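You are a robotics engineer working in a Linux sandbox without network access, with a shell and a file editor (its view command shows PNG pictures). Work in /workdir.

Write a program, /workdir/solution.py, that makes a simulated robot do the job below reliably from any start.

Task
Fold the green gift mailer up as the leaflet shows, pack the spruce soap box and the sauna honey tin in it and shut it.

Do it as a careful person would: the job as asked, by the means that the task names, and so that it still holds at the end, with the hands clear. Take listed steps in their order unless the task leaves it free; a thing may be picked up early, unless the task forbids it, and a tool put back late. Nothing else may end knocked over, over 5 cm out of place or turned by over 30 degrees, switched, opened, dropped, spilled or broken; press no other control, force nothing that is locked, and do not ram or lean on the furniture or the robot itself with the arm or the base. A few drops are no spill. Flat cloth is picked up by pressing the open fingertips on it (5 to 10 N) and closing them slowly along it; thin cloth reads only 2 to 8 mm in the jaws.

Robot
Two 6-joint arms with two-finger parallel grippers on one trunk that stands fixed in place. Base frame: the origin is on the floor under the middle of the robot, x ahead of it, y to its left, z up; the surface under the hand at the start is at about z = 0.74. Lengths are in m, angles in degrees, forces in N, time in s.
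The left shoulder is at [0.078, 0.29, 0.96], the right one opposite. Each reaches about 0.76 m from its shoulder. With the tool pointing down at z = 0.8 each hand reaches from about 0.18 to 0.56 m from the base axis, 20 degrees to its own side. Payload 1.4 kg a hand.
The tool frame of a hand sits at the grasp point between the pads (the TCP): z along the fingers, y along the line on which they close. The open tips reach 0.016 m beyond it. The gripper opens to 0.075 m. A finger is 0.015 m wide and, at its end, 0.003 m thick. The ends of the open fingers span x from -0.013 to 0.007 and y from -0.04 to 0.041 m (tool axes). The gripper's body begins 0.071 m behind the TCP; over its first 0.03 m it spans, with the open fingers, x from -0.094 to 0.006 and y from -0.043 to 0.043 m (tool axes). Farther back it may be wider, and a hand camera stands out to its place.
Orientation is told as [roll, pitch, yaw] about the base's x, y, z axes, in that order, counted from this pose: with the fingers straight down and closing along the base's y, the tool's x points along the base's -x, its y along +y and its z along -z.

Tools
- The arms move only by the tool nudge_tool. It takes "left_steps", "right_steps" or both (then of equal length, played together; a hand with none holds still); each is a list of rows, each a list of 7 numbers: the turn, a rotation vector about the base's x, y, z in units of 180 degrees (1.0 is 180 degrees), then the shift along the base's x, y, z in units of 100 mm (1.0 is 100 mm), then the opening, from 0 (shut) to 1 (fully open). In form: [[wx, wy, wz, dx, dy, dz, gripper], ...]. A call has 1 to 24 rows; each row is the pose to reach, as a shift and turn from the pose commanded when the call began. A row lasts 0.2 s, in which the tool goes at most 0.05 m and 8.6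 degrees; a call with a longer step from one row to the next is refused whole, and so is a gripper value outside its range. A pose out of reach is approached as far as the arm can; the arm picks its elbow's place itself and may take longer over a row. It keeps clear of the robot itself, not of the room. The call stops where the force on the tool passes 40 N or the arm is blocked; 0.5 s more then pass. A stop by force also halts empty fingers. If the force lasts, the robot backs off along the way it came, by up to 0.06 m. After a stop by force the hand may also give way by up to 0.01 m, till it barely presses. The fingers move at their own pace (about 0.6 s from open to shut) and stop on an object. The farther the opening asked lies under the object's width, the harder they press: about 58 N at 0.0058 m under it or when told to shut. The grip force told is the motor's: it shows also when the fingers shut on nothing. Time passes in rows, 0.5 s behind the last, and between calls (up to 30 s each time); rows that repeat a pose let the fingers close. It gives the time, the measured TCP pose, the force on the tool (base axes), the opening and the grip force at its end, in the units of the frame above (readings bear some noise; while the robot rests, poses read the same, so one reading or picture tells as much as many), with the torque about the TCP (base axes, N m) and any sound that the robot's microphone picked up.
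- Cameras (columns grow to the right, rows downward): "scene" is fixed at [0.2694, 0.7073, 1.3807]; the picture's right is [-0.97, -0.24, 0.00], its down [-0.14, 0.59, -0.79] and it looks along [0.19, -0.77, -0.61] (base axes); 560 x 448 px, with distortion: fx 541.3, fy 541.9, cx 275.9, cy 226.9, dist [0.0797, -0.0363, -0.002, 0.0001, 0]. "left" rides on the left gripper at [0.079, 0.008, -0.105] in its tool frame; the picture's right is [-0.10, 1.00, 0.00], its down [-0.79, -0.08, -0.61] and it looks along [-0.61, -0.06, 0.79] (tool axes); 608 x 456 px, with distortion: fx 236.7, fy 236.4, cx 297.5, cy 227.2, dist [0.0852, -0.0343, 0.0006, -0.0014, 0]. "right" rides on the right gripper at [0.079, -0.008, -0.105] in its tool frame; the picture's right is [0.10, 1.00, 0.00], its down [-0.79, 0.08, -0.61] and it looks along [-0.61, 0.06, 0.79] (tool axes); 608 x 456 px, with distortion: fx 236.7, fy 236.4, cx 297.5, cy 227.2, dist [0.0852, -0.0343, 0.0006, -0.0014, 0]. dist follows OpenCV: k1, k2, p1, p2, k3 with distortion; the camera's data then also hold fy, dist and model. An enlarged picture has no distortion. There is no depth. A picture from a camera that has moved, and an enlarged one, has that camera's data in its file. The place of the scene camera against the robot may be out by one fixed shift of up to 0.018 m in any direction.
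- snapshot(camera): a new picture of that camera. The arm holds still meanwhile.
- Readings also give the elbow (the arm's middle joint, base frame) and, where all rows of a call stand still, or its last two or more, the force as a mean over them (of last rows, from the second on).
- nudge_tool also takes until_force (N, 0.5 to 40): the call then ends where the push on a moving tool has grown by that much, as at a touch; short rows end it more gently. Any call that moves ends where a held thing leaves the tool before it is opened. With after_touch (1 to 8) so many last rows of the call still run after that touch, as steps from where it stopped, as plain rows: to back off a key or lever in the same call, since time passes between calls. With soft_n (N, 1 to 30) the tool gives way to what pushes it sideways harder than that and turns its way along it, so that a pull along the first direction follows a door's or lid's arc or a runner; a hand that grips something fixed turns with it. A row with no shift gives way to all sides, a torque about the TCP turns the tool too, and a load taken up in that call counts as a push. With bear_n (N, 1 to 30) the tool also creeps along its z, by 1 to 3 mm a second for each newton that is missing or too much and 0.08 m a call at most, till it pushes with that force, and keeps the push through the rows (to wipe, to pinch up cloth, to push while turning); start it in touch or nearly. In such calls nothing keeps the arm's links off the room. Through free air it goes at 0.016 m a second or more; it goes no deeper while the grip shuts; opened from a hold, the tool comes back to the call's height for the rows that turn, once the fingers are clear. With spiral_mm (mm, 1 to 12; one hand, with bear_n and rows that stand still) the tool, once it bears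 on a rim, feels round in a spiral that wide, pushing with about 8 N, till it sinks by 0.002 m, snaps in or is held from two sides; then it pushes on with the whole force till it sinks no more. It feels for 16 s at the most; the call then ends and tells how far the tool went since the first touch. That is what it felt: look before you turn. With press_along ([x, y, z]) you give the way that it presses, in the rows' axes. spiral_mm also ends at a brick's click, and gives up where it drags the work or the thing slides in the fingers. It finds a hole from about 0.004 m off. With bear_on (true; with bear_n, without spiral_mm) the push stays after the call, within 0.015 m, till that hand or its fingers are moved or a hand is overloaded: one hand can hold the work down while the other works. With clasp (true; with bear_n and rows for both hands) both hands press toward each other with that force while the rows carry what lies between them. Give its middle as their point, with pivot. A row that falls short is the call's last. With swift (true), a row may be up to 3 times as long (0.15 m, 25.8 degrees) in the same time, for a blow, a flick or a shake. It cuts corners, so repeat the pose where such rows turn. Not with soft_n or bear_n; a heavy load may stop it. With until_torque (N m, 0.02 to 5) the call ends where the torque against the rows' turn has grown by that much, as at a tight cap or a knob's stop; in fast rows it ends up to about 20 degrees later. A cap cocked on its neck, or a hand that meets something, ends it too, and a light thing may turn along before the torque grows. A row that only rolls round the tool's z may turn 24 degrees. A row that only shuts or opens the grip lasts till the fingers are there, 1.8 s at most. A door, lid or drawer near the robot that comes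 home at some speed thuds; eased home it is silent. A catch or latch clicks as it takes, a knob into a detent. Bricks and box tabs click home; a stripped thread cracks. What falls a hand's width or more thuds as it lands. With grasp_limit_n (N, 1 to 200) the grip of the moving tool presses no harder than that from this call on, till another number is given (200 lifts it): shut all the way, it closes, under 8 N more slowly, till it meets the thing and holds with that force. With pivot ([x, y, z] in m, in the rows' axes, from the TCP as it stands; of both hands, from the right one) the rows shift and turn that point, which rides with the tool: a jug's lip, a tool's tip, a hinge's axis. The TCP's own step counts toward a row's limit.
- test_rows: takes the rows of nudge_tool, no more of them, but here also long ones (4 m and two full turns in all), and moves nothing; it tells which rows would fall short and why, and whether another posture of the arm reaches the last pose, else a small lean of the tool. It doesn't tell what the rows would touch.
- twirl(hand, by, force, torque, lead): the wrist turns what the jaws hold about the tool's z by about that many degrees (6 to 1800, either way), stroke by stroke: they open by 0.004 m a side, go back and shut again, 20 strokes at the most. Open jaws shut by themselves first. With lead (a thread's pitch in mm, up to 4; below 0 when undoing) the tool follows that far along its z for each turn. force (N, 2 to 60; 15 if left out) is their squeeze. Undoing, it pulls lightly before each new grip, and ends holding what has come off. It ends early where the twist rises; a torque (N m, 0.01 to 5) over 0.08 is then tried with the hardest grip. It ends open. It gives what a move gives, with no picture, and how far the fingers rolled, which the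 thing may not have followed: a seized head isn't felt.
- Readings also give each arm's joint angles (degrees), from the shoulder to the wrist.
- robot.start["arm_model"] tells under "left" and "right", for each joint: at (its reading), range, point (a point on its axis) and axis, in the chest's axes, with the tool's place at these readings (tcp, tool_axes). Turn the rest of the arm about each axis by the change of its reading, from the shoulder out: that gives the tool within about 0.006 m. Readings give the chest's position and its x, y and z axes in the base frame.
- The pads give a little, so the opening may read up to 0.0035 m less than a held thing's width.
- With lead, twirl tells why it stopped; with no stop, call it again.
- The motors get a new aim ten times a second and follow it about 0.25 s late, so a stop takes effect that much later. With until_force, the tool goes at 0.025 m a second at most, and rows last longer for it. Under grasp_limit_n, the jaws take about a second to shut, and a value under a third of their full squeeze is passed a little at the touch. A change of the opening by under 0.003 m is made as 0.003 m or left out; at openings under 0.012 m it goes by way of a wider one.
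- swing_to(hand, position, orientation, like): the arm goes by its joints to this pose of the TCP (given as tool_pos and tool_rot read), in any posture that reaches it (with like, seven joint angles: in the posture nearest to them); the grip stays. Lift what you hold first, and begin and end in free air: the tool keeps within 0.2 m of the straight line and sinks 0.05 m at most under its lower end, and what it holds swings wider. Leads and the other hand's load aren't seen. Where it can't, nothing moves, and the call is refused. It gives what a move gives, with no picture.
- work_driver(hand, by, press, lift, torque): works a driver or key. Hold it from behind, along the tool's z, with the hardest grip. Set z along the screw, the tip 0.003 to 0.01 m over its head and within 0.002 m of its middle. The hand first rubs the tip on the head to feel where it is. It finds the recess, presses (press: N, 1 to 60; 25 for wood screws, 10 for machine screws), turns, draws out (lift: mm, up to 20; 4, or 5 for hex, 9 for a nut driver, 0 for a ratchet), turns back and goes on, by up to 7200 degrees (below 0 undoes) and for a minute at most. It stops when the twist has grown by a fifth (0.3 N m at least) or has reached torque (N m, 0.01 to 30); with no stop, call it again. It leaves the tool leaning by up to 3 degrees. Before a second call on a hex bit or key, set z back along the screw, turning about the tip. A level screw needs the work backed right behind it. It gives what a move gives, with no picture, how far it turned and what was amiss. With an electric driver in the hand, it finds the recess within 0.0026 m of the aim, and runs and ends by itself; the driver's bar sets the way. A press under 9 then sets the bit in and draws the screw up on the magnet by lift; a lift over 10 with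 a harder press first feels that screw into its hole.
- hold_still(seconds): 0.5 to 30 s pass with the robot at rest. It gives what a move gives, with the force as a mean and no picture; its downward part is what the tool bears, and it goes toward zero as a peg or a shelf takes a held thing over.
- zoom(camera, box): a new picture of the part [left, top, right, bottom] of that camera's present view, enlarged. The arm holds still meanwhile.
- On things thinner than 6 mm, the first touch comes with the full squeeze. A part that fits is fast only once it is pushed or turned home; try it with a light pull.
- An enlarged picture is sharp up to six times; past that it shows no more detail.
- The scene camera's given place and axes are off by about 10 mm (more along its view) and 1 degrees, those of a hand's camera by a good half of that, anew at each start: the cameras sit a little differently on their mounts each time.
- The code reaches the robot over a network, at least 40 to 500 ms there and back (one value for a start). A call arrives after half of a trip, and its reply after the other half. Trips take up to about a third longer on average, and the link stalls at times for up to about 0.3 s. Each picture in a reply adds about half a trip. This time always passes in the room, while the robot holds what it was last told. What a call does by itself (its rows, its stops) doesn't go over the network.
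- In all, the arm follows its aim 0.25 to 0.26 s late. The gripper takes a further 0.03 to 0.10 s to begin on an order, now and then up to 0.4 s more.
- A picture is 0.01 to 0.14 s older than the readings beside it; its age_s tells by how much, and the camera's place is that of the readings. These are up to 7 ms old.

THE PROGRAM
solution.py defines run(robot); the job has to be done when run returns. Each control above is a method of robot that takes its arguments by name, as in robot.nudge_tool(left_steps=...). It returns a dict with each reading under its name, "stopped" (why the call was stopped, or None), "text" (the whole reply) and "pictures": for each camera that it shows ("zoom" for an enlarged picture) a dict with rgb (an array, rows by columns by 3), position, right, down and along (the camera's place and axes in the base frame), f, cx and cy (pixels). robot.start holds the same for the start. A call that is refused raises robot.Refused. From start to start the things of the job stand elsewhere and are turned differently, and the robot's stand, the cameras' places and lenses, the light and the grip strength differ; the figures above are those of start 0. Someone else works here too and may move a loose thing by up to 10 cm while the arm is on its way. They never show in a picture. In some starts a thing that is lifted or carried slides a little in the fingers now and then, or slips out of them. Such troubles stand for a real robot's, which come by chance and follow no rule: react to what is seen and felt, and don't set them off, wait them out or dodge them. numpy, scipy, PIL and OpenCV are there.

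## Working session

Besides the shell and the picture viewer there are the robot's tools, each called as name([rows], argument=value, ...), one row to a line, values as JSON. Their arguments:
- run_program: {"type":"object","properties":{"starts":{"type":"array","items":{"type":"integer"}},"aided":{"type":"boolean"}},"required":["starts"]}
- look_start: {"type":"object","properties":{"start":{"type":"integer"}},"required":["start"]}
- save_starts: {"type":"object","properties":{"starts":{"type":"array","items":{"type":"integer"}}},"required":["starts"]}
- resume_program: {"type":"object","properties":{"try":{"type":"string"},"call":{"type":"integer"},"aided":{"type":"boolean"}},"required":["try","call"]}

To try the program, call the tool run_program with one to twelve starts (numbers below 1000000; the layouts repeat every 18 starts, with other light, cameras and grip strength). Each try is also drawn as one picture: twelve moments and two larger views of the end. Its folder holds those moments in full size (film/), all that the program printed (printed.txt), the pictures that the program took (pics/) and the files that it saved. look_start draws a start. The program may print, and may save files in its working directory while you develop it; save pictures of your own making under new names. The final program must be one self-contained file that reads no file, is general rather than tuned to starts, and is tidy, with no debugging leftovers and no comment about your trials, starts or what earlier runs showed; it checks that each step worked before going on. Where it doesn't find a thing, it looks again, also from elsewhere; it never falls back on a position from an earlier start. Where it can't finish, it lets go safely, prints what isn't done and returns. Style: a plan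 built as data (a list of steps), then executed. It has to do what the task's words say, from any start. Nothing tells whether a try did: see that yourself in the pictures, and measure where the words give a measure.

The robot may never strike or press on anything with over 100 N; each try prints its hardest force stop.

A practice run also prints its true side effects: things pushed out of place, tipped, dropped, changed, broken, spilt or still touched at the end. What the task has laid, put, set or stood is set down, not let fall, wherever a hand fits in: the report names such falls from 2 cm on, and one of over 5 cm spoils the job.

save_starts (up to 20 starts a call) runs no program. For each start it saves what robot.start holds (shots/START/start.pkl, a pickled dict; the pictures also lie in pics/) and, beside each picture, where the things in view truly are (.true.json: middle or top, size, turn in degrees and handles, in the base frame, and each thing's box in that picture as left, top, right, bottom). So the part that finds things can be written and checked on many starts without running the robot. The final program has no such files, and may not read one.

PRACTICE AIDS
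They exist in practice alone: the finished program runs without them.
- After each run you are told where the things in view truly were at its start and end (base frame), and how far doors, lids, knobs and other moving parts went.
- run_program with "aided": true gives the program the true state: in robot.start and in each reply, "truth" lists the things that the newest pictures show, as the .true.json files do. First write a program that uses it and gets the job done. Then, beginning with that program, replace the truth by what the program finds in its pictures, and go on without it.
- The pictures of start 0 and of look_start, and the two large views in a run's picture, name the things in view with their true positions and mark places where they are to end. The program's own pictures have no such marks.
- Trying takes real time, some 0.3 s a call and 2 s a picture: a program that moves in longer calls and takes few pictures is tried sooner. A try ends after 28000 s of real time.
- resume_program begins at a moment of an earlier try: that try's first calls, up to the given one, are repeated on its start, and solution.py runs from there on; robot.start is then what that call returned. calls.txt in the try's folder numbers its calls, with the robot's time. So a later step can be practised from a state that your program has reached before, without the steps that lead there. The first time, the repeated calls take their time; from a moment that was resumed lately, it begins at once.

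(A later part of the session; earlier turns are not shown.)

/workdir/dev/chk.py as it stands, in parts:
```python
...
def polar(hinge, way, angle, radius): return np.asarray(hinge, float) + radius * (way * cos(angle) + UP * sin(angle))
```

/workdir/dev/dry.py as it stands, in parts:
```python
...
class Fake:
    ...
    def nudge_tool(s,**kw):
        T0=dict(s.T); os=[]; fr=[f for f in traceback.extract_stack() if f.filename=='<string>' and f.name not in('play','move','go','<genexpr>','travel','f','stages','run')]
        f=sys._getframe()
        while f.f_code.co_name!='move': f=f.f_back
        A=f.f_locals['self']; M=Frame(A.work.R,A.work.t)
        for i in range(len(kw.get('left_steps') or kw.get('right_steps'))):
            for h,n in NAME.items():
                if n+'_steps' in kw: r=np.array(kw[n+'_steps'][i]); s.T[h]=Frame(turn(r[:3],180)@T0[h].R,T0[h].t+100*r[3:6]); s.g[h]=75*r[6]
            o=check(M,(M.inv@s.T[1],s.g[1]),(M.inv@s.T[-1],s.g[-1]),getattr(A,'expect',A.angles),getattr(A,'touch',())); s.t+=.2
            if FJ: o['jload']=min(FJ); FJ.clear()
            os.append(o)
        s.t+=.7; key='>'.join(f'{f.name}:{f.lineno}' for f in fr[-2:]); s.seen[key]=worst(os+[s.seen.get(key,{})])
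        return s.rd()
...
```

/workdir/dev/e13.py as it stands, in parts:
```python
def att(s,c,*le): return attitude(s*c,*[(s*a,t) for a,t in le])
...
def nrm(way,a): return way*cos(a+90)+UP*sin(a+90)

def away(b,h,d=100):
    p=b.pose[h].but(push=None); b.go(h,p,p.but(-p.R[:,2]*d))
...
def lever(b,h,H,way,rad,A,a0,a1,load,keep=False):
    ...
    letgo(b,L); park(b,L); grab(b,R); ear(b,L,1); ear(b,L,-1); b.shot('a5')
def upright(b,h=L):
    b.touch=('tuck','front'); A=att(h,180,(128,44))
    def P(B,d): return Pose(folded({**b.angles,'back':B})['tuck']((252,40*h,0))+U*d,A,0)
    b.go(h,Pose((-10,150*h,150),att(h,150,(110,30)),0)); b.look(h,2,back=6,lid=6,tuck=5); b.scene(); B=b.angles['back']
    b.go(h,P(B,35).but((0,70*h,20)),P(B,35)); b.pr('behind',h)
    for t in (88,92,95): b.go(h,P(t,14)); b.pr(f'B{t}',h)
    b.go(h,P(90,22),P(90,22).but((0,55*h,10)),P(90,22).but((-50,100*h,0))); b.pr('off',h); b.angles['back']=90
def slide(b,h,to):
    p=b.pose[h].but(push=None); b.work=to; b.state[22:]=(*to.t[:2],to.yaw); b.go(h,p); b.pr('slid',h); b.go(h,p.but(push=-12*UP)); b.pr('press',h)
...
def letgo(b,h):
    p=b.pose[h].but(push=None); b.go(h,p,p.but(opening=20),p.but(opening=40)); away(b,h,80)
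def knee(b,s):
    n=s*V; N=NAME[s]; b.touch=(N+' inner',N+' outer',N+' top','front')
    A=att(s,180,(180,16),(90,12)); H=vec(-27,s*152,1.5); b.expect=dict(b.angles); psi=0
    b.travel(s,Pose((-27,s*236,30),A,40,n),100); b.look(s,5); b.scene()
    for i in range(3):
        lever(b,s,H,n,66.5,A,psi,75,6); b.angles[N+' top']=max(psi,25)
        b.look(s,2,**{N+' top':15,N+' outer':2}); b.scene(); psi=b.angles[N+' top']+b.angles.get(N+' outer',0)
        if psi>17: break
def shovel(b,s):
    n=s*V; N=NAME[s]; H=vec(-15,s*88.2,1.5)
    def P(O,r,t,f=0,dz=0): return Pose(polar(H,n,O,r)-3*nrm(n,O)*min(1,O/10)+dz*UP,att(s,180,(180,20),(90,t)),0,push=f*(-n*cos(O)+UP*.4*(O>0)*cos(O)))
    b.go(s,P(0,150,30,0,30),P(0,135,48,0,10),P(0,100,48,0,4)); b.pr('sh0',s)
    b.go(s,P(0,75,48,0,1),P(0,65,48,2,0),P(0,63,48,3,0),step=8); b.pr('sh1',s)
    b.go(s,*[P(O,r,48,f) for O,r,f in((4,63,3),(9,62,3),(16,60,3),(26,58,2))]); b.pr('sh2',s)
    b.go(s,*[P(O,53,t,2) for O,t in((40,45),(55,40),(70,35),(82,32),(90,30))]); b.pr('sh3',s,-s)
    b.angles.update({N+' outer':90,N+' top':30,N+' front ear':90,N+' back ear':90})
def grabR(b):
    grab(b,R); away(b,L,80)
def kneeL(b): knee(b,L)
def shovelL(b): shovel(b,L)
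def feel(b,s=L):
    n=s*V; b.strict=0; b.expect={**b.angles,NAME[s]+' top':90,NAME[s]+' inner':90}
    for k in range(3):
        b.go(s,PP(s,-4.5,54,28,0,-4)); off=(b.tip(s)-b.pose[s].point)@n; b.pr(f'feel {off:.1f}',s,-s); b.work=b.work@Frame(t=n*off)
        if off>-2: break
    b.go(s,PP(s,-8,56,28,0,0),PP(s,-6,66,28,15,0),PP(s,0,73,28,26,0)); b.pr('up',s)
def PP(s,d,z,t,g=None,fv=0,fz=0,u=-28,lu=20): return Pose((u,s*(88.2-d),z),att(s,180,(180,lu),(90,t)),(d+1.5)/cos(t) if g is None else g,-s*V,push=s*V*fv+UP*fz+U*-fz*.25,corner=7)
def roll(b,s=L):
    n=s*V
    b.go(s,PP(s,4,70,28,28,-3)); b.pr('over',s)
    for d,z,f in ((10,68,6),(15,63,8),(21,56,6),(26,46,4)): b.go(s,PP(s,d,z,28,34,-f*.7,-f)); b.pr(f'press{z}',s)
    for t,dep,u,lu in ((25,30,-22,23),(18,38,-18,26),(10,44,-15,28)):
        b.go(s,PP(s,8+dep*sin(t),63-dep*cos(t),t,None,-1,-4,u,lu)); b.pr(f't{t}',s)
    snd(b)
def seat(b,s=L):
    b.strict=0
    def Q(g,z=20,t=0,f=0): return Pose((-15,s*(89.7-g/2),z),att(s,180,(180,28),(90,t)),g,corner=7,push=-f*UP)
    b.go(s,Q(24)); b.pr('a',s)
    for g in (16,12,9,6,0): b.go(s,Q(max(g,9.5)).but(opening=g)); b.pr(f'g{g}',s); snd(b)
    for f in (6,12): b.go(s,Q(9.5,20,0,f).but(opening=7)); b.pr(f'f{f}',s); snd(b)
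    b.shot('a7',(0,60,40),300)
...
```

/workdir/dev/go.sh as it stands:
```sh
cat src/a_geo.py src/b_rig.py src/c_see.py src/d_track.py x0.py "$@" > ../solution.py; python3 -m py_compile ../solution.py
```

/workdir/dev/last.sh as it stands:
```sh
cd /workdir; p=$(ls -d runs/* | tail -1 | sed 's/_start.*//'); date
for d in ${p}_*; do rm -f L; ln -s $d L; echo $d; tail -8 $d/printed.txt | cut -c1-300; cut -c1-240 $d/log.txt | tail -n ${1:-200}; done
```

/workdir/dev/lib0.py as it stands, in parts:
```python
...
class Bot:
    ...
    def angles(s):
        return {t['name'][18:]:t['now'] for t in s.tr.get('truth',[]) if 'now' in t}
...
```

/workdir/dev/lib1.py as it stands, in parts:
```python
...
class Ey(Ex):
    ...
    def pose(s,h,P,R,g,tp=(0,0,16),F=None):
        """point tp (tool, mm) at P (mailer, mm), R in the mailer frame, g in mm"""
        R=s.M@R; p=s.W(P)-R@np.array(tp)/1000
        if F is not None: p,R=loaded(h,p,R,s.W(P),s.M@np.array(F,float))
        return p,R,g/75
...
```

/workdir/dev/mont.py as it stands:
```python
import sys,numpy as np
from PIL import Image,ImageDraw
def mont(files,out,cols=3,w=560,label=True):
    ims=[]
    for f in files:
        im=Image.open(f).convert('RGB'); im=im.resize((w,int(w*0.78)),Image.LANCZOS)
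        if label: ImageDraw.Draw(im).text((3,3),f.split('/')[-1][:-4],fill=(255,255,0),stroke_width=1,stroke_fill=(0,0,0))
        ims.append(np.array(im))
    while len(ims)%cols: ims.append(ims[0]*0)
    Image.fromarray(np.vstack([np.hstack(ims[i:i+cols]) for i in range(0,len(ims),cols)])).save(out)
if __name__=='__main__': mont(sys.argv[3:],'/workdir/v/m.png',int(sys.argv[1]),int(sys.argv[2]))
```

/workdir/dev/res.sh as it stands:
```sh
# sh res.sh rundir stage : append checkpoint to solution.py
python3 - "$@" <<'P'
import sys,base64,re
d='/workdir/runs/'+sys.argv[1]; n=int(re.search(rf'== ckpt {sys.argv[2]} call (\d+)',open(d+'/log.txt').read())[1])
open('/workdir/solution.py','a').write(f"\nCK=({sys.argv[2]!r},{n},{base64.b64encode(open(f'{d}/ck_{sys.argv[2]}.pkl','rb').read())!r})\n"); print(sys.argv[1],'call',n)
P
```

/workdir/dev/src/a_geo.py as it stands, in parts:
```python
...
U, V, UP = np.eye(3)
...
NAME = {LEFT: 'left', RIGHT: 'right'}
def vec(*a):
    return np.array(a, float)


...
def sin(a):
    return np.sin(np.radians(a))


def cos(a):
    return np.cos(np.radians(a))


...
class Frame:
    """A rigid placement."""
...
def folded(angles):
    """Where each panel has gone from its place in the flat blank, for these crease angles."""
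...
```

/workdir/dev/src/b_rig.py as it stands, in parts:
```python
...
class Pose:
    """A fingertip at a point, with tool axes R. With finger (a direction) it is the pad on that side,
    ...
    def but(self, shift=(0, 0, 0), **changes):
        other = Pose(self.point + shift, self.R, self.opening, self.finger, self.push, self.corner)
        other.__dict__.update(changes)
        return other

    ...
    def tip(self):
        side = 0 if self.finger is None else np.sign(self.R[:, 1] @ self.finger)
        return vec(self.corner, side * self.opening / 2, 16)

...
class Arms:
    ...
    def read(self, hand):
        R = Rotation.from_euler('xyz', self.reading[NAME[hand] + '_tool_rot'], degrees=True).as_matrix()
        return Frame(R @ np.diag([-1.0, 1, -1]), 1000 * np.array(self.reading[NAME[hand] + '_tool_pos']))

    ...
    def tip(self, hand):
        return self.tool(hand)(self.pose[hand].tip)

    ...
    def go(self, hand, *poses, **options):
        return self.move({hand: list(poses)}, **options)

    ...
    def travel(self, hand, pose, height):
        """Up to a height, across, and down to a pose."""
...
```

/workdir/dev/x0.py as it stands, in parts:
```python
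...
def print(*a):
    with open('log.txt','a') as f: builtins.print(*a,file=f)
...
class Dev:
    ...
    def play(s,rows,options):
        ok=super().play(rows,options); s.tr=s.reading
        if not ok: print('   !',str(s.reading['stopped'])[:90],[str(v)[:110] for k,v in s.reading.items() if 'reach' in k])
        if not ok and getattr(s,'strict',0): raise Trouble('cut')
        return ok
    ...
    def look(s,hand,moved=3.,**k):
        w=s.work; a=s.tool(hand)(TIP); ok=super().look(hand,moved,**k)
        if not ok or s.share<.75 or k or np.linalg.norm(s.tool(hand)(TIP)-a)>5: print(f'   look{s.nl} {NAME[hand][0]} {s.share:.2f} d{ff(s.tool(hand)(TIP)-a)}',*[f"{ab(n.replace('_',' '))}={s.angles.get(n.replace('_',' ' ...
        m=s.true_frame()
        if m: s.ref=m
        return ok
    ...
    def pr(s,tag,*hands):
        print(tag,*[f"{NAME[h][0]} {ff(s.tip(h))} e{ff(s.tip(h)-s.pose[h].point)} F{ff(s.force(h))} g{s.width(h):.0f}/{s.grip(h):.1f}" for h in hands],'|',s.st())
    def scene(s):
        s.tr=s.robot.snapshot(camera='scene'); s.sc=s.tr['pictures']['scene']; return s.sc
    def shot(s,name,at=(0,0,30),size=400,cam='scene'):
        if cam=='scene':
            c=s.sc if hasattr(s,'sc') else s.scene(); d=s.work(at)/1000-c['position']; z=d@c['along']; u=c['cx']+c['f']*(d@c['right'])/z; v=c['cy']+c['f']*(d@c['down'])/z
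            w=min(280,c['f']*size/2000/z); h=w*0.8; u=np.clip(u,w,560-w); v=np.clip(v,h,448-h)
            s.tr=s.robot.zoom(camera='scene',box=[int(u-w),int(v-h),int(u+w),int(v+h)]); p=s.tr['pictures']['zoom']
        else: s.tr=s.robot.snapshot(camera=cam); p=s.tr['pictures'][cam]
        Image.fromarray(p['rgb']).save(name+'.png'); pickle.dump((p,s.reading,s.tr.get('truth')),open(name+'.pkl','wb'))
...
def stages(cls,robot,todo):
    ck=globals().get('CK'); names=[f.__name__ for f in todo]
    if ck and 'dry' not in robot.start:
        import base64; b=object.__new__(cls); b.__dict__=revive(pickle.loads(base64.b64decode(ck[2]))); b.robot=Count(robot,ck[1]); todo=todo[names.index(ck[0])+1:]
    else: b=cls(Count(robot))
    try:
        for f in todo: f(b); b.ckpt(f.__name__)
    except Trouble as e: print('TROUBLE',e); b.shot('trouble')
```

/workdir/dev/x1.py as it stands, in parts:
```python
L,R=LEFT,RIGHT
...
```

```bash
cd /workdir/dev; python3 - <<'P'
s=open('e13.py').read()
i=s.index('def upright'); j=s.index('def slide')
s=s[:i]+'''def upright(b,h=L):
    n=NAME[h]+' back ear'; b.touch=(n,'front',NAME[h]+' front ear')
    def P(B,g): return Pose(folded({'back':B,n:87})[n]((82,117*h,1.5)),att(h,180,(180,B-54),(90,10)),g)
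    B=b.angles['back']; p=P(B,36); b.travel(h,p.but(-p.R[:,2]*55),100); b.look(h,2,back=6); b.scene(); B=b.angles['back']; p=P(B,36)
    b.go(h,p); b.go(h,*[p.but(opening=g) for g in(20,8,0,0)]); b.pr('pinch',h)
    for t in (86,92,96): b.go(h,P(t,0)); b.pr(f'B{t}',h)
    b.go(h,P(93,0),P(93,15),P(93,36)); away(b,h,60); b.pr('off',h); b.angles['back']=90
'''+s[j:]
open('e13.py','w').write(s)
P
sh go.sh x1.py e13.py; python3 dry.py 362 -135 -16 | sed 's/c[LR]:front=-*[01]//' | grep = | grep "^upr"; sh res.sh 054_start13 earsL
```

```text
upright:799 cL:lid=3  cL:left wing=3
upright:800 cL:left front ear=1  cL:left wing=-1
upright:801 cL:left front ear=-0  cL:left wing=3
upright:801>away:734 cL:left wing=3 
054_start13 call 110
```

resume_program(try="054_start13", call=110, aided=true)

```text
start 13: the program ran to its end; ended at 202 s after 45 calls; force stops 0; side effects: gift box front is still touched; gift box left side is still touched; picture: runs/055_start13/film.png
truly, at the start (base frame, m): green gift mailer middle [0.351, -0.133, 0.741], turned -106.0 degrees; spruce soap box middle [0.27, 0.183, 0.753], turned -91.0 degrees; green gift mailer inside top [0.355, -0.134, 0.743], turned -106.0 degrees; sauna honey tin middle [0.363, 0.175, 0.753], turned -101.0 degrees; green gift mailer front wall middle [0.27, -0.11, 0.741], turned to 0.0 degrees (shut 90.0, open 0.0); green gift mailer left front ear middle [0.3, -0.006, 0.741], turned to -0.0 degrees (shut 90.0, open 0.0); green gift mailer left outer wall middle [0.383, -0.018, 0.741], turned to -0.0 degrees (shut 90.0, open 0.0); green gift mailer back wall middle [0.432, -0.156, 0.741], turned to -0.0 degrees (shut 90.0, open 0.0); green gift mailer right front ear middle [0.241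, -0.215, 0.741], turned to -0.0 degrees (shut 90.0, open 0.0); green gift mailer right outer wall middle [0.318, -0.247, 0.741], turned to -0.0 degrees (shut 90.0, open 0.0); green gift mailer left wall top middle [0.392, 0.014, 0.741], turned to 0.0 degrees (shut 90.0, open 0.0); green gift mailer left back ear middle [0.46, -0.051, 0.741], turned to 0.0 degrees (shut 90.0, open 0.0); small order tray middle [0.315, 0.179, 0.745], turned -95.0 degrees; green gift mailer right wall top middle [0.309, -0.28, 0.741], turned to 0.0 degrees (shut 90.0, open 0.0); green gift mailer right back ear middle [0.401, -0.26, 0.741], turned to 0.0 degrees (shut 90.0, open 0.0); green gift mailer left inner wall middle [0.401, 0.046, 0.741], turned to 0.0 degrees (shut 90.0, open 0.0)
truly, at the end (base frame, m): green gift mailer middle [0.392, -0.145, 0.742], turned -105.0 degrees; spruce soap box middle [0.27, 0.183, 0.753], turned -91.0 degrees; green gift mailer inside top [0.396, -0.146, 0.743], turned -105.0 degrees; sauna honey tin middle [0.363, 0.175, 0.753], turned -101.0 degrees; green gift mailer left front ear middle [0.385, -0.054, 0.771], turned to 89.5 degrees (shut 90.0, open 0.0); green gift mailer left inner wall middle [0.413, -0.066, 0.774], turned to 102.1 degrees (shut 90.0, open 0.0); green gift mailer left outer wall middle [0.415, -0.059, 0.772], turned to 89.8 degrees (shut 90.0, open 0.0); green gift mailer left wall top middle [0.414, -0.063, 0.803], turned to 77.1 degrees (shut 90.0, open 0.0); green gift mailer right front ear middle [0.339, -0.221, 0.771], turned to 84.7 degrees (shut 90.0, open 0.0); green gift mailer front wall middle [0.339, -0.13, 0.772], turned to 89.3 degrees (shut 90.0, open 0.0); green gift mailer left back ear middle [0.445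, -0.071, 0.772], turned to 89.5 degrees (shut 90.0, open 0.0); green gift mailer right back ear middle [0.399, -0.239, 0.772], turned to 79.7 degrees (shut 90.0, open 0.0); green gift mailer right outer wall middle [0.361, -0.259, 0.742], turned to 0.3 degrees (shut 90.0, open 0.0); green gift mailer back wall middle [0.445, -0.159, 0.772], turned to 87.0 degrees (shut 90.0, open 0.0); green gift mailer left lid wing middle [0.476, -0.065, 0.855], turned to -0.8 degrees (shut 90.0, open 0.0); green gift mailer right wall top middle [0.352, -0.292, 0.742], turned to -0.2 degrees (shut 90.0, open 0.0)
truly, parts that move: green gift mailer front wall turns from 90 (shut) to 0 (open) degrees: 0 at the start, 0 to 91.9 on the way, 89.3 at the end; green gift mailer left front ear turns from 90 (shut) to 0 (open) degrees: -0 at the start, -25.7 to 165.9 on the way, 89.5 at the end; green gift mailer left outer wall turns from 90 (shut) to 0 (open) degrees: -0 at the start, -0 to 90.6 on the way, 89.8 at the end; green gift mailer back wall turns from 90 (shut) to 0 (open) degrees: -0 at the start, -0 to 95.1 on the way, 87 at the end; green gift mailer right front ear turns from 90 (shut) to 0 (open) degrees: -0 at the start, -25.7 to 164.9 on the way, 84.7 at the end; green gift mailer right outer wall turns from 90 (shut) to 0 (open) degrees: -0 at the start, -0 to 0.3 on the way, 0.3 at the end; green gift mailer left wall top turns from 90 (shut) to 0 (open) degrees: 0 at the start, -0.2 to 99.7 on the way, 77.1 at the end; green gift mailer left back ear turns from 90 (shut) to 0 (open) degrees: 0 at the start, -40.6 to 163.9 on the way, 89.5 at the end
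```

```bash
cd /workdir/dev; sh last.sh
```

```text
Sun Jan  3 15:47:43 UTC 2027
runs/055_start13
   look18 l 1.02 d-0,1,0 B=79 | B=78 F=90 lbe=83 lfe=86 rbe=80 rfe=85
pinch l 29,88,35 e1,1,-0 F-4,-1,5 g5/50.9 | B=78 F=90 lbe=89 lfe=86 rbe=80 rfe=85
B86 l 25,88,32 e1,2,0 F3,-6,2 g5/50.5 | B=85 F=90 lbe=89 lfe=86 rbe=80 rfe=85
B92 l 22,88,29 e0,2,0 F3,-7,0 g5/50.0 | B=91 F=90 lbe=90 lfe=86 rbe=80 rfe=85
B96 l 19,89,30 e0,2,4 F-2,-4,10 g5/50.8 | B=93 F=92 lbe=90 lfe=86 rbe=80 rfe=85 M1,1,3 y1 t2
off l -15,94,73 e2,-0,-0 F3,-1,-1 g36/0.0 | B=91 F=90 lbe=83 lfe=86 rbe=80 rfe=85
== ckpt upright call 120 t=160.4
catch l -29,215,0 e-2,-3,3 F-4,8,4 g39/3.4 | B=91 F=90 lbe=83 lfe=86 rbe=80 rfe=85
a14 l -28,214,17 e-1,-2,2 F1,8,-2 g39/3.8 | B=91 F=90 lbe=83 lfe=86 li=4 lo=3 lt=4 rbe=80 rfe=85
a60 l -27,178,58 e-0,-7,2 F1,2,-1 g39/0.5 | B=91 F=90 lbe=83 lfe=86 li=28 lo=11 lt=26 rbe=80 rfe=85
a75 l -28,164,65 e-1,-5,2 F-4,4,1 g39/1.1 | B=91 F=90 lbe=83 lfe=86 li=30 lo=14 lt=33 rbe=80 rfe=85
back l -28,229,28 e-1,0,1 F4,-0,-2 g39/0.0 | B=91 F=90 lbe=83 lfe=86 li=12 lt=13 rbe=80 rfe=85
   look20 l 0.97 d0,1,-1 lt=26 lo=-2 | B=91 F=90 lbe=83 lfe=86 li=12 lt=13 rbe=80 rfe=85
== ckpt kneeL call 131 t=171.6
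sh0 l -20,192,2 e-5,4,-4 F1,1,2 g0/46.2 | B=91 F=90 lbe=83 lfe=86 li=14 lo=2 lt=16 rbe=80 rfe=85
sh1 l -16,149,5 e-1,-2,4 F-2,3,2 g0/46.0 | B=91 F=90 lbe=83 lfe=86 li=22 lo=12 lt=27 rbe=80 rfe=85
sh2 l -16,140,26 e-1,-2,2 F4,1,-3 g0/45.8 | B=90 F=90 lbe=84 lfe=86 li=13 lo=32 lt=17 rbe=80 rfe=85
sh3 l -16,94,53 e-1,3,-1 F-2,3,-0 g0/46.2 r -57,-38,24 e-2,-0,-4 F-3,-2,24 g2/59.6 | B=88 F=90 lbe=90 lfe=90 li=12 lo=90 lt=13 rbe=80 rfe=85
== ckpt shovelL call 135 t=179.8
feel -1.7 l -28,91,56 e-0,-2,2 F6,3,-3 g0/45.7 r -57,-38,24 e-2,0,-4 F-2,-4,26 g2/59.8 | B=88 F=90 lbe=90 lfe=90 li=12 lo=90 lt=13 rbe=80 rfe=85
up l -27,94,69 e1,5,-4 F0,1,-3 g26/0.1 | B=88 F=90 lbe=90 lfe=90 li=12 lo=90 lt=13 rbe=80 rfe=85
== ckpt feel call 137 t=181.8
over l -27,90,68 e1,6,-2 F2,6,0 g28/0.0 | B=88 F=90 lbe=90 lfe=90 li=12 lo=90 lt=22 rbe=80 rfe=85
press68 l -18,87,65 e10,9,-3 F-1,9,9 g34/0.0 | B=88 F=90 lbe=93 lfe=93 li=12 lo=91 lt=41 rbe=80 rfe=85
press63 l -15,77,61 e13,4,-2 F-0,2,4 g34/0.4 | B=88 F=90 lbe=94 lfe=94 li=13 lo=89 lt=87 rbe=80 rfe=85
press56 l -21,65,55 e7,-3,-1 F-1,1,4 g34/0.5 | B=88 F=90 lbe=89 lfe=89 li=20 lo=88 lt=90 rbe=80 rfe=85
press46 l -21,62,46 e7,-0,0 F-4,3,6 g34/1.2 | B=88 F=90 lbe=90 lfe=90 li=26 lo=90 lt=99 rbe=80 rfe=85
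t25 l -21,71,35 e1,3,-1 F-3,3,11 g23/4.6 | B=88 F=90 lbe=90 lfe=90 li=55 lo=90 lt=100 rbe=80 rfe=85
t18 l -19,70,27 e-1,2,0 F-5,6,11 g23/4.9 | B=88 F=90 lbe=90 lfe=90 li=59 lo=90 lt=99 rbe=80 rfe=85
t10 l -19,73,24 e-4,1,4 F-8,9,20 g21/33.9 | B=88 F=90 lbe=90 lfe=90 li=60 lo=90 lt=99 rbe=80 rfe=85
== ckpt roll call 145 t=190.6
a l -16,81,20 e-1,3,-0 F-3,3,1 g25/2.1 | B=88 F=90 lbe=89 lfe=89 li=84 lo=89 lt=78 rbe=80 rfe=85
   ! stopped in row 1 (left hand): the held thing left the tool; the commanded pose is now the  []
g16 l -15,85,20 e-0,4,0 F-2,1,3 g16/4.1 | B=88 F=90 lbe=90 lfe=90 li=98 lo=90 lt=73 rbe=80 rfe=85
   ! stopped in row 1 (left hand): the held thing left the tool; the commanded pose is now the  []
g12 l -14,87,20 e1,3,0 F0,1,0 g12/0.1 | B=88 F=90 lbe=90 lfe=90 li=109 lo=90 lt=70 rbe=80 rfe=85 M2,-1,0 y-1 t0
g9 l -14,87,20 e1,2,0 F-0,0,1 g9/7.3 | B=87 F=90 lbe=90 lfe=90 li=109 lo=90 lt=71 rbe=80 rfe=85 M2,-1,0 y-1 t0
g6 l -14,87,21 e1,2,1 F3,-0,0 g9/36.5 | B=87 F=90 lbe=90 lfe=90 li=110 lo=90 lt=71 rbe=80 rfe=85 M2,-1,0 y-1 t0
g0 l -14,87,21 e1,2,1 F2,-1,1 g9/37.1 | B=87 F=90 lbe=90 lfe=90 li=110 lo=90 lt=71 rbe=80 rfe=85 M2,-1,0 y-1 t0
f6 l -15,87,18 e-0,2,-2 F-4,4,16 g9/36.9 | B=87 F=90 lbe=90 lfe=90 li=109 lo=90 lt=71 rbe=80 rfe=85 M2,-1,1 y-1 t0
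f12 l -17,88,16 e-2,3,-4 F-2,1,25 g9/36.6 | B=87 F=89 lbe=90 lfe=90 li=109 lo=90 lt=71 rbe=80 rfe=85 M2,-1,1 y-1 t0
open l -16,77,21 e-1,2,1 F-3,5,-1 g30/0.1 | B=87 F=89 lbe=90 lfe=90 li=102 lo=90 lt=77 rbe=80 rfe=85 M2,-1,1 y-1 t0
== ckpt seat call 155 t=201.6
```

```bash
cd /workdir/L; tail -14 calls.txt | cut -c1-200; python3 /workdir/dev/mont.py 1 700 a7.png; grep -il "click" * 2>/dev/null
```

```text
142 187.6 s nudge_tool
143 188.4 s nudge_tool
144 189.2 s nudge_tool
145 190.6 s nudge_tool
146 192.1 s nudge_tool
147 193.8 s nudge_tool
148 195.4 s nudge_tool
149 196.7 s nudge_tool
150 197.7 s nudge_tool
151 198.6 s nudge_tool
152 199.4 s nudge_tool
153 200.2 s nudge_tool
154 200.3 s zoom
155 201.6 s nudge_tool
solution.py
```

View /workdir/v/m.png

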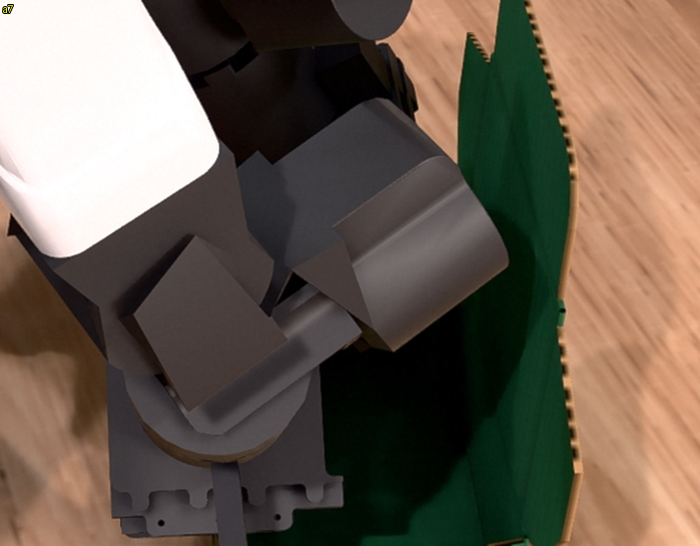

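```bash
cd /workdir/dev; python3 - <<'P'
s=open('x0.py').read()
s=s.replace("        if not ok: print('   !'","        o=[(k,v) for k,v in s.reading.items() if 'sound' in k or 'hear' in k or 'micro' in k]+[l[:150] for l in s.reading['text'].splitlines() if any(w in l for w in('click','thud','crack','sound'))]\n        if o: print('   SOUND',o)\n        if not ok: print('   !'")
open('x0.py','w').write(s)
s=open('e13.py').read()
i=s.index('def run')
s=s[:i]+'''def home(b,s=L):
    away(b,s,70); b.pr('free',s); b.shot('a8',(0,60,40),300,'left')
    p=Pose((-5,85*s,65),att(s,180,(180,24),(90,8)),0,corner=7); b.go(s,p.but(UP*15)); b.go(s,p)
    for f in (3,7,12): b.go(s,p.but(push=-f*UP)); b.pr(f'f{f}',s)
    away(b,s,60); b.pr('free',s); letgo(b,-s); b.pr('all',s); b.shot('a9',(0,0,40),300)
def run(robot): stages(X,robot,[begin,first,second,back,over,earsR,earsL,upright,kneeL,shovelL,feel,roll,seat,home])
'''
open('e13.py','w').write(s)
P
sh go.sh x1.py e13.py;  sh res.sh 055_start13 seat
```

```text
055_start13 call 155
```

resume_program(try="055_start13", call=155, aided=true)

```text
start 13: the program ran to its end; ended at 212 s after 12 calls; force stops 0; side effects: none; picture: runs/056_start13/film.png
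truly, at the start (base frame, m): green gift mailer middle [0.351, -0.133, 0.741], turned -106.0 degrees; spruce soap box middle [0.27, 0.183, 0.753], turned -91.0 degrees; green gift mailer inside top [0.355, -0.134, 0.743], turned -106.0 degrees; sauna honey tin middle [0.363, 0.175, 0.753], turned -101.0 degrees; green gift mailer front wall middle [0.27, -0.11, 0.741], turned to 0.0 degrees (shut 90.0, open 0.0); green gift mailer left front ear middle [0.3, -0.006, 0.741], turned to -0.0 degrees (shut 90.0, open 0.0); green gift mailer left outer wall middle [0.383, -0.018, 0.741], turned to -0.0 degrees (shut 90.0, open 0.0); green gift mailer back wall middle [0.432, -0.156, 0.741], turned to -0.0 degrees (shut 90.0, open 0.0); green gift mailer right front ear middle [0.241, -0.215, 0.741], turned to -0.0 degrees (shut 90.0, open 0.0); green gift mailer right outer wall middle [0.318, -0.247, 0.741], turned to -0.0 degrees (shut 90.0, open 0.0); green gift mailer left wall top middle [0.392, 0.014, 0.741], turned to 0.0 degrees (shut 90.0, open 0.0); green gift mailer left back ear middle [0.46, -0.051, 0.741], turned to 0.0 degrees (shut 90.0, open 0.0); small order tray middle [0.315, 0.179, 0.745], turned -95.0 degrees; green gift mailer right wall top middle [0.309, -0.28, 0.741], turned to 0.0 degrees (shut 90.0, open 0.0); green gift mailer right back ear middle [0.401, -0.26, 0.741], turned to 0.0 degrees (shut 90.0, open 0.0); green gift mailer left inner wall middle [0.401, 0.046, 0.741], turned to 0.0 degrees (shut 90.0, open 0.0)
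truly, at the end (base frame, m): green gift mailer middle [0.396, -0.138, 0.741], turned -104.0 degrees; spruce soap box middle [0.27, 0.183, 0.753], turned -91.0 degrees; green gift mailer inside top [0.4, -0.139, 0.743], turned -104.0 degrees; sauna honey tin middle [0.363, 0.175, 0.753], turned -101.0 degrees; green gift mailer left wall top middle [0.416, -0.055, 0.802], turned to 92.8 degrees (shut 90.0, open 0.0); green gift mailer right front ear middle [0.345, -0.215, 0.771], turned to 84.7 degrees (shut 90.0, open 0.0); green gift mailer left lid wing middle [0.476, -0.055, 0.855], turned to -0.8 degrees (shut 90.0, open 0.0); green gift mailer left front ear middle [0.387, -0.048, 0.771], turned to 89.5 degrees (shut 90.0, open 0.0); green gift mailer right lid wing middle [0.427, -0.248, 0.855], turned to 0.4 degrees (shut 90.0, open 0.0); green gift mailer left inner wall middle [0.415, -0.059, 0.772], turned to 86.5 degrees (shut 90.0, open 0.0); green gift mailer left outer wall middle [0.417, -0.052, 0.772], turned to 89.5 degrees (shut 90.0, open 0.0); green gift mailer right back ear middle [0.405, -0.232, 0.771], turned to 79.7 degrees (shut 90.0, open 0.0); green gift mailer front wall middle [0.343, -0.125, 0.772], turned to 89.4 degrees (shut 90.0, open 0.0); green gift mailer left back ear middle [0.447, -0.063, 0.771], turned to 89.5 degrees (shut 90.0, open 0.0); green gift mailer right outer wall middle [0.367, -0.253, 0.742], turned to 0.4 degrees (shut 90.0, open 0.0); green gift mailer lid middle [0.452, -0.152, 0.855], turned to -0.3 degrees (shut 90.0, open 0.0)
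truly, parts that move: green gift mailer front wall turns from 90 (shut) to 0 (open) degrees: 0 at the start, 0 to 91.9 on the way, 89.4 at the end; green gift mailer left front ear turns from 90 (shut) to 0 (open) degrees: -0 at the start, -0 to 93.5 on the way, 89.5 at the end; green gift mailer left outer wall turns from 90 (shut) to 0 (open) degrees: -0 at the start, -0 to 90.6 on the way, 89.5 at the end; green gift mailer back wall turns from 90 (shut) to 0 (open) degrees: -0 at the start, -0 to 92.6 on the way, 88.2 at the end; green gift mailer right front ear turns from 90 (shut) to 0 (open) degrees: -0 at the start, -0 to 84.8 on the way, 84.7 at the end; green gift mailer right outer wall turns from 90 (shut) to 0 (open) degrees: -0 at the start, -0 to 0.6 on the way, 0.4 at the end; green gift mailer left wall top turns from 90 (shut) to 0 (open) degrees: 0 at the start, -0.2 to 99.7 on the way, 92.8 at the end; green gift mailer left back ear turns from 90 (shut) to 0 (open) degrees: 0 at the start, 0 to 93.5 on the way, 89.5 at the end
```

```bash
cd /workdir/dev; sh last.sh; cd /workdir/L; python3 /workdir/dev/mont.py 2 650 a8.png a9.png
```

```text
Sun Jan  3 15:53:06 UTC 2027
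runs/056_start13
free l -45,75,80 e3,1,-2 F3,-3,-0 g30/0.0 | B=87 F=90 lbe=90 lfe=90 li=100 lo=90 lt=79 rbe=80 rfe=85
   SOUND [('heard', 'click, click'), 'heard: click, click']
f3 l -7,86,63 e-2,1,-2 F-5,3,8 g0/46.2 | B=88 F=89 lbe=90 lfe=90 li=99 lo=90 lt=81 rbe=80 rfe=85 M2,-1,0 y-1 t0
f7 l -8,86,61 e-3,1,-4 F-1,0,15 g0/46.0 | B=88 F=89 lbe=90 lfe=90 li=94 lo=90 lt=86 rbe=80 rfe=85 M2,-1,1 y-1 t0
f12 l -9,86,59 e-4,1,-6 F-5,3,23 g0/45.8 | B=88 F=89 lbe=90 lfe=90 li=86 lo=90 lt=94 rbe=80 rfe=85 M2,-1,1 y-1 t0
free l -28,90,120 e1,-2,1 F3,-1,0 g0/45.9 | B=88 F=89 lbe=90 lfe=90 li=86 lo=90 lt=93 rbe=80 rfe=85 M2,-1,1 y-1 t0
all l -32,92,118 e-3,-1,-1 F4,-3,-1 g0/46.7 | F=89 lbe=90 lfe=90 li=86 lo=90 lt=93 rbe=80 rfe=85 M5,6,0 y0 t0
== ckpt home call 167 t=211.9
```

View /workdir/v/m.png

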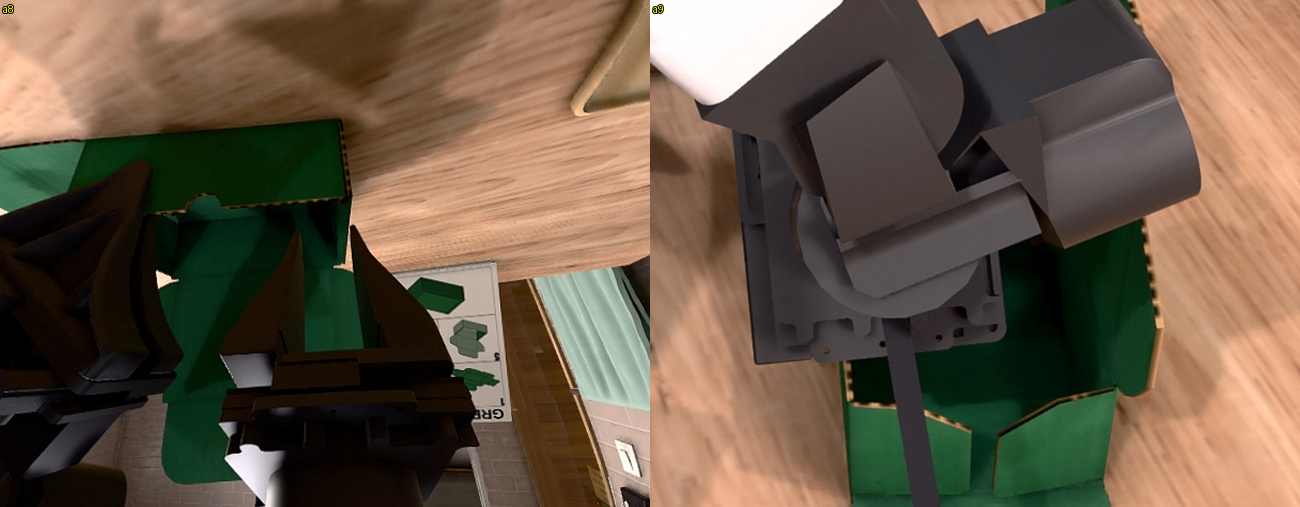

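```bash
cd /workdir/dev; python3 - <<'P'
s=open('e13.py').read()
i=s.index('def knee(b'); 
s=s[:i]+'''def knee(b,s):
    n=s*V; N=NAME[s]; b.touch=(N+' inner',N+' outer',N+' top','front')
    A=att(s,180,(180,16),(90,12)); H=vec(-27,s*152,1.5); b.expect=dict(b.angles); psi=0
    b.travel(s,Pose((-27,s*236,30),A,40,n),100); b.look(s,5); b.scene()
    for i in range(3):
        lever(b,s,H,n,66.5,A,psi,62,6); b.angles[N+' top']=max(psi,18)
        b.look(s,2,**{N+' top':15,N+' outer':2}); b.scene(); psi=b.angles[N+' top']+b.angles.get(N+' outer',0)
        if psi>12: break
def shovel(b,s):
    n=s*V; N=NAME[s]; H=vec(-15,s*88.2,1.5)
    def P(O,r,t,f=0,dz=0): return Pose(polar(H,n,O,r)-3*nrm(n,O)*min(1,O/10)+dz*UP,att(s,180,(180,20),(90,t)),0,push=f*(-n*cos(O)+UP*.4*(O>0)*cos(O)))
    b.go(s,P(0,150,30,0,30),P(0,140,48,0,7),P(0,100,48,0,4)); b.pr('sh0',s)
    b.go(s,P(0,75,48,0,1),P(0,65,48,2,0),P(0,63,48,3,0),step=8); b.pr('sh1',s)
    b.go(s,*[P(O,r,48,f) for O,r,f in((4,63,3),(9,62,3),(16,60,3),(26,58,2))]); b.pr('sh2',s)
    b.go(s,*[P(O,53,t,2) for O,t in((40,45),(55,40),(70,35),(82,32),(90,30))]); b.pr('sh3',s,-s)
    b.angles.update({N+' outer':90,N+' top':20,N+' front ear':90,N+' back ear':90})
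def feel(b,s):
    n=s*V; b.strict=0; b.expect={**b.angles,NAME[s]+' top':90,NAME[s]+' inner':90}
    for k in range(3):
        b.go(s,PP(s,-4.5,54,28,0,-4)); off=(b.tip(s)-b.pose[s].point)@n; b.pr(f'feel {off:.1f}',s,-s); b.work=b.work@Frame(t=n*off)
        if off>-2: break
    b.go(s,PP(s,-8,56,28,0,0),PP(s,-6,66,28,15,0),PP(s,-3,72,28,26,0)); b.pr('up',s)
def PP(s,d,z,t,g=None,fv=0,fz=0,u=-28,lu=20): return Pose((u,s*(88.2-d),z),att(s,180,(180,lu),(90,t)),(d+1.5)/cos(t) if g is None else g,-s*V,push=s*V*fv+UP*fz+U*-fz*.25,corner=7)
def roll(b,s):
    n=s*V
    for d,z,fv,fz in ((0,72,4,0),(4,71,6,1),(8,68,6,3),(11,63,4,5),(13,58,2,5),(20,53,2,4),(26,46,2,3)): b.go(s,PP(s,d,z,28,34,-fv,-fz)); b.pr(f'press{z}',s)
    for t,dep,u,lu in ((25,30,-22,23),(18,36,-18,26),(10,40,-15,28)):
        b.go(s,PP(s,10+dep*sin(t),63-dep*cos(t),t,None,0,0,u,lu)); b.pr(f't{t}',s)
def seat(b,s):
    b.strict=0
    def Q(g,z=22,t=0,f=0): return Pose((-15,s*(89.7-g/2),z),att(s,180,(180,28),(90,t)),g,corner=7,push=-f*UP)
    b.go(s,Q(24)); b.pr('a',s)
    for g in (16,9,0): b.go(s,Q(max(g,9.5)).but(opening=g)); b.pr(f'g{g}',s)
    b.go(s,Q(9.5).but(opening=30)); b.pr('open',s)
def home(b,s):
    away(b,s,70); b.pr('free',s)
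    p=Pose((-5,85*s,65),att(s,180,(180,24),(90,8)),0,corner=7); b.go(s,p.but(UP*15)); b.go(s,p)
    for f in (3,7): b.go(s,p.but(push=-f*UP)); b.pr(f'f{f}',s)
    away(b,s,60); b.pr('free',s); N=NAME[s]; b.angles.update({N+' top':90,N+' inner':90}); del b.expect
def brace(b,s=L):
    b.angles.update({'left top':90,'left inner':90}); b.__dict__.pop('expect',0); b.touch=('left outer','left top','left inner','left front ear')
    b.travel(R,Pose((-27,-200,110),att(R,180,(180,16),(90,12)),40),110)
    p=Pose((-12,85*s,26),att(s,180,(180,26),(90,6)),44); b.travel(s,p.but(-p.R[:,2]*60),95); b.look(s,5,back=3); b.scene()
    b.go(s,p); b.go(s,*[p.but(opening=g) for g in(25,12,0,0)]); b.pr('grab',s)
    p=p.but(opening=0); p.point[2]=b.tip(s)[2]; b.go(s,p.but(push=-11*UP)); b.pr('press',s)
def S(f,s):
    g=lambda b:f(b,s); g.__name__=f.__name__+'LR'[s<0]; return g
side=lambda s:[S(f,s) for f in(knee,shovel,feel,roll,seat,home)]
TODO=[begin,first,second,back,over,earsR,earsL,upright,*side(L),brace,*side(R)]
def run(robot): stages(X,robot,TODO)
'''
open('e14.py','w').write(s)
P
cp /workdir/runs/056_start13/ck_home.pkl /workdir/runs/056_start13/ck_homeL.pkl; echo "== ckpt homeL call 167" >> /workdir/runs/056_start13/log.txt
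sh go.sh x1.py e14.py; python3 dry.py 362 -135 -16 | sed -n '/^brace/,$p' | sed 's/cL:left [a-z ]*=-*[0-9]//g' | grep =;  sh res.sh 056_start13 homeL
```

```text
brace:853 cR:front=-1
056_start13 call 167
```

```bash
cd /workdir/dev; sed -i "s/key='>'.join(f'{f.name}:{f.lineno}' for f in fr\[-2:\])/key=getattr(A,'stage','')+' '+'>'.join(f'{f.name}:{f.lineno}' for f in fr[-2:] if f.name!='<lambda>')/" dry.py; sed -i "s/for f in todo: f(b); b.ckpt(f.__name__)/for f in todo: b.stage=f.__name__; f(b); b.ckpt(f.__name__)/" x0.py; sh go.sh x1.py e14.py; python3 dry.py 362 -135 -16 | sed -n '/^brace/,$p' | sed 's/cL:left [a-z ]*=-*[0-9]//g' | grep =;  sh res.sh 056_start13 homeL
```

```text
brace brace:853 cR:front=-1
shovelR shovel:823  pR=2
shovelR shovel:824  pR=14
shovelR shovel:826  cR:right front ear=-1
feelR feel:831  cR:right front ear=5
feelR feel:833  cR:right front ear=8
rollR roll:837  cR:right front ear=6 cR:right wing=8
rollR roll:839  cR:right inner=-0
seatR seat:843  cR:right outer=1
seatR seat:844  cR:right top=-1 cR:right outer=2
seatR seat:845  cR:right inner=9
homeR home:847>away:736  cR:right inner=9
homeR home:848  cR:tuck=-1
homeR home:849  cR:tuck=1
homeR home:850>away:736  cR:tuck=1
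056_start13 call 167
```

resume_program(try="056_start13", call=167, aided=true)

```text
start 13: the program ran to its end; ended at 274 s after 54 calls; force stops 0; side effects: gift box left side is still touched; gift box left inner is still touched; picture: runs/057_start13/film.png
truly, at the start (base frame, m): green gift mailer middle [0.351, -0.133, 0.741], turned -106.0 degrees; spruce soap box middle [0.27, 0.183, 0.753], turned -91.0 degrees; green gift mailer inside top [0.355, -0.134, 0.743], turned -106.0 degrees; sauna honey tin middle [0.363, 0.175, 0.753], turned -101.0 degrees; green gift mailer front wall middle [0.27, -0.11, 0.741], turned to 0.0 degrees (shut 90.0, open 0.0); green gift mailer left front ear middle [0.3, -0.006, 0.741], turned to -0.0 degrees (shut 90.0, open 0.0); green gift mailer left outer wall middle [0.383, -0.018, 0.741], turned to -0.0 degrees (shut 90.0, open 0.0); green gift mailer back wall middle [0.432, -0.156, 0.741], turned to -0.0 degrees (shut 90.0, open 0.0); green gift mailer right front ear middle [0.241, -0.215, 0.741], turned to -0.0 degrees (shut 90.0, open 0.0); green gift mailer right outer wall middle [0.318, -0.247, 0.741], turned to -0.0 degrees (shut 90.0, open 0.0); green gift mailer left wall top middle [0.392, 0.014, 0.741], turned to 0.0 degrees (shut 90.0, open 0.0); green gift mailer left back ear middle [0.46, -0.051, 0.741], turned to 0.0 degrees (shut 90.0, open 0.0); small order tray middle [0.315, 0.179, 0.745], turned -95.0 degrees; green gift mailer right wall top middle [0.309, -0.28, 0.741], turned to 0.0 degrees (shut 90.0, open 0.0); green gift mailer right back ear middle [0.401, -0.26, 0.741], turned to 0.0 degrees (shut 90.0, open 0.0); green gift mailer left inner wall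 middle [0.401, 0.046, 0.741], turned to 0.0 degrees (shut 90.0, open 0.0)
truly, at the end (base frame, m): green gift mailer middle [0.395, -0.143, 0.75], turned -105.0 degrees; spruce soap box middle [0.27, 0.183, 0.753], turned -91.0 degrees; green gift mailer inside top [0.399, -0.144, 0.752], turned -105.0 degrees; sauna honey tin middle [0.363, 0.175, 0.753], turned -101.0 degrees; green gift mailer left front ear middle [0.389, -0.05, 0.771], turned to 89.5 degrees (shut 90.0, open 0.0); green gift mailer left outer wall middle [0.419, -0.055, 0.772], turned to 89.6 degrees (shut 90.0, open 0.0); green gift mailer left inner wall middle [0.417, -0.061, 0.773], turned to 86.9 degrees (shut 90.0, open 0.0); green gift mailer left wall top middle [0.419, -0.055, 0.802], turned to 93.6 degrees (shut 90.0, open 0.0); green gift mailer front wall middle [0.344, -0.126, 0.78], turned to 89.4 degrees (shut 90.0, open 0.0); green gift mailer back wall middle [0.449, -0.154, 0.781], turned to 88.3 degrees (shut 90.0, open 0.0); green gift mailer lid middle [0.454, -0.147, 0.863], turned to -0.2 degrees (shut 90.0, open 0.0); green gift mailer left lid wing middle [0.48, -0.051, 0.853], turned to -0.8 degrees (shut 90.0, open 0.0); green gift mailer right front ear middle [0.344, -0.216, 0.789], turned to 84.7 degrees (shut 90.0, open 0.0); green gift mailer right back ear middle [0.403, -0.234, 0.789], turned to 79.6 degrees (shut 90.0, open 0.0); green gift mailer right outer wall middle [0.364, -0.257, 0.761], turned to -2.0 degrees (shut 90.0, open 0.0); green gift mailer right lid wing middle [0.428, -0.242, 0.874], turned to 0.4 degrees (shut 90.0, open 0.0)
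truly, parts that move: green gift mailer front wall turns from 90 (shut) to 0 (open) degrees: 0 at the start, 0 to 89.5 on the way, 89.4 at the end; green gift mailer left front ear turns from 90 (shut) to 0 (open) degrees: -0 at the start, -0 to 90 on the way, 89.5 at the end; green gift mailer left outer wall turns from 90 (shut) to 0 (open) degrees: -0 at the start, -0 to 90.4 on the way, 89.6 at the end; green gift mailer back wall turns from 90 (shut) to 0 (open) degrees: -0 at the start, -0 to 88.3 on the way, 88.3 at the end; green gift mailer right front ear turns from 90 (shut) to 0 (open) degrees: -0 at the start, -0 to 84.7 on the way, 84.7 at the end; green gift mailer right outer wall turns from 90 (shut) to 0 (open) degrees: -0 at the start, -9.4 to 0.6 on the way, -2 at the end; green gift mailer left wall top turns from 90 (shut) to 0 (open) degrees: 0 at the start, 0 to 94 on the way, 93.6 at the end; green gift mailer left back ear turns from 90 (shut) to 0 (open) degrees: 0 at the start, 0 to 90 on the way, 89.5 at the end
```

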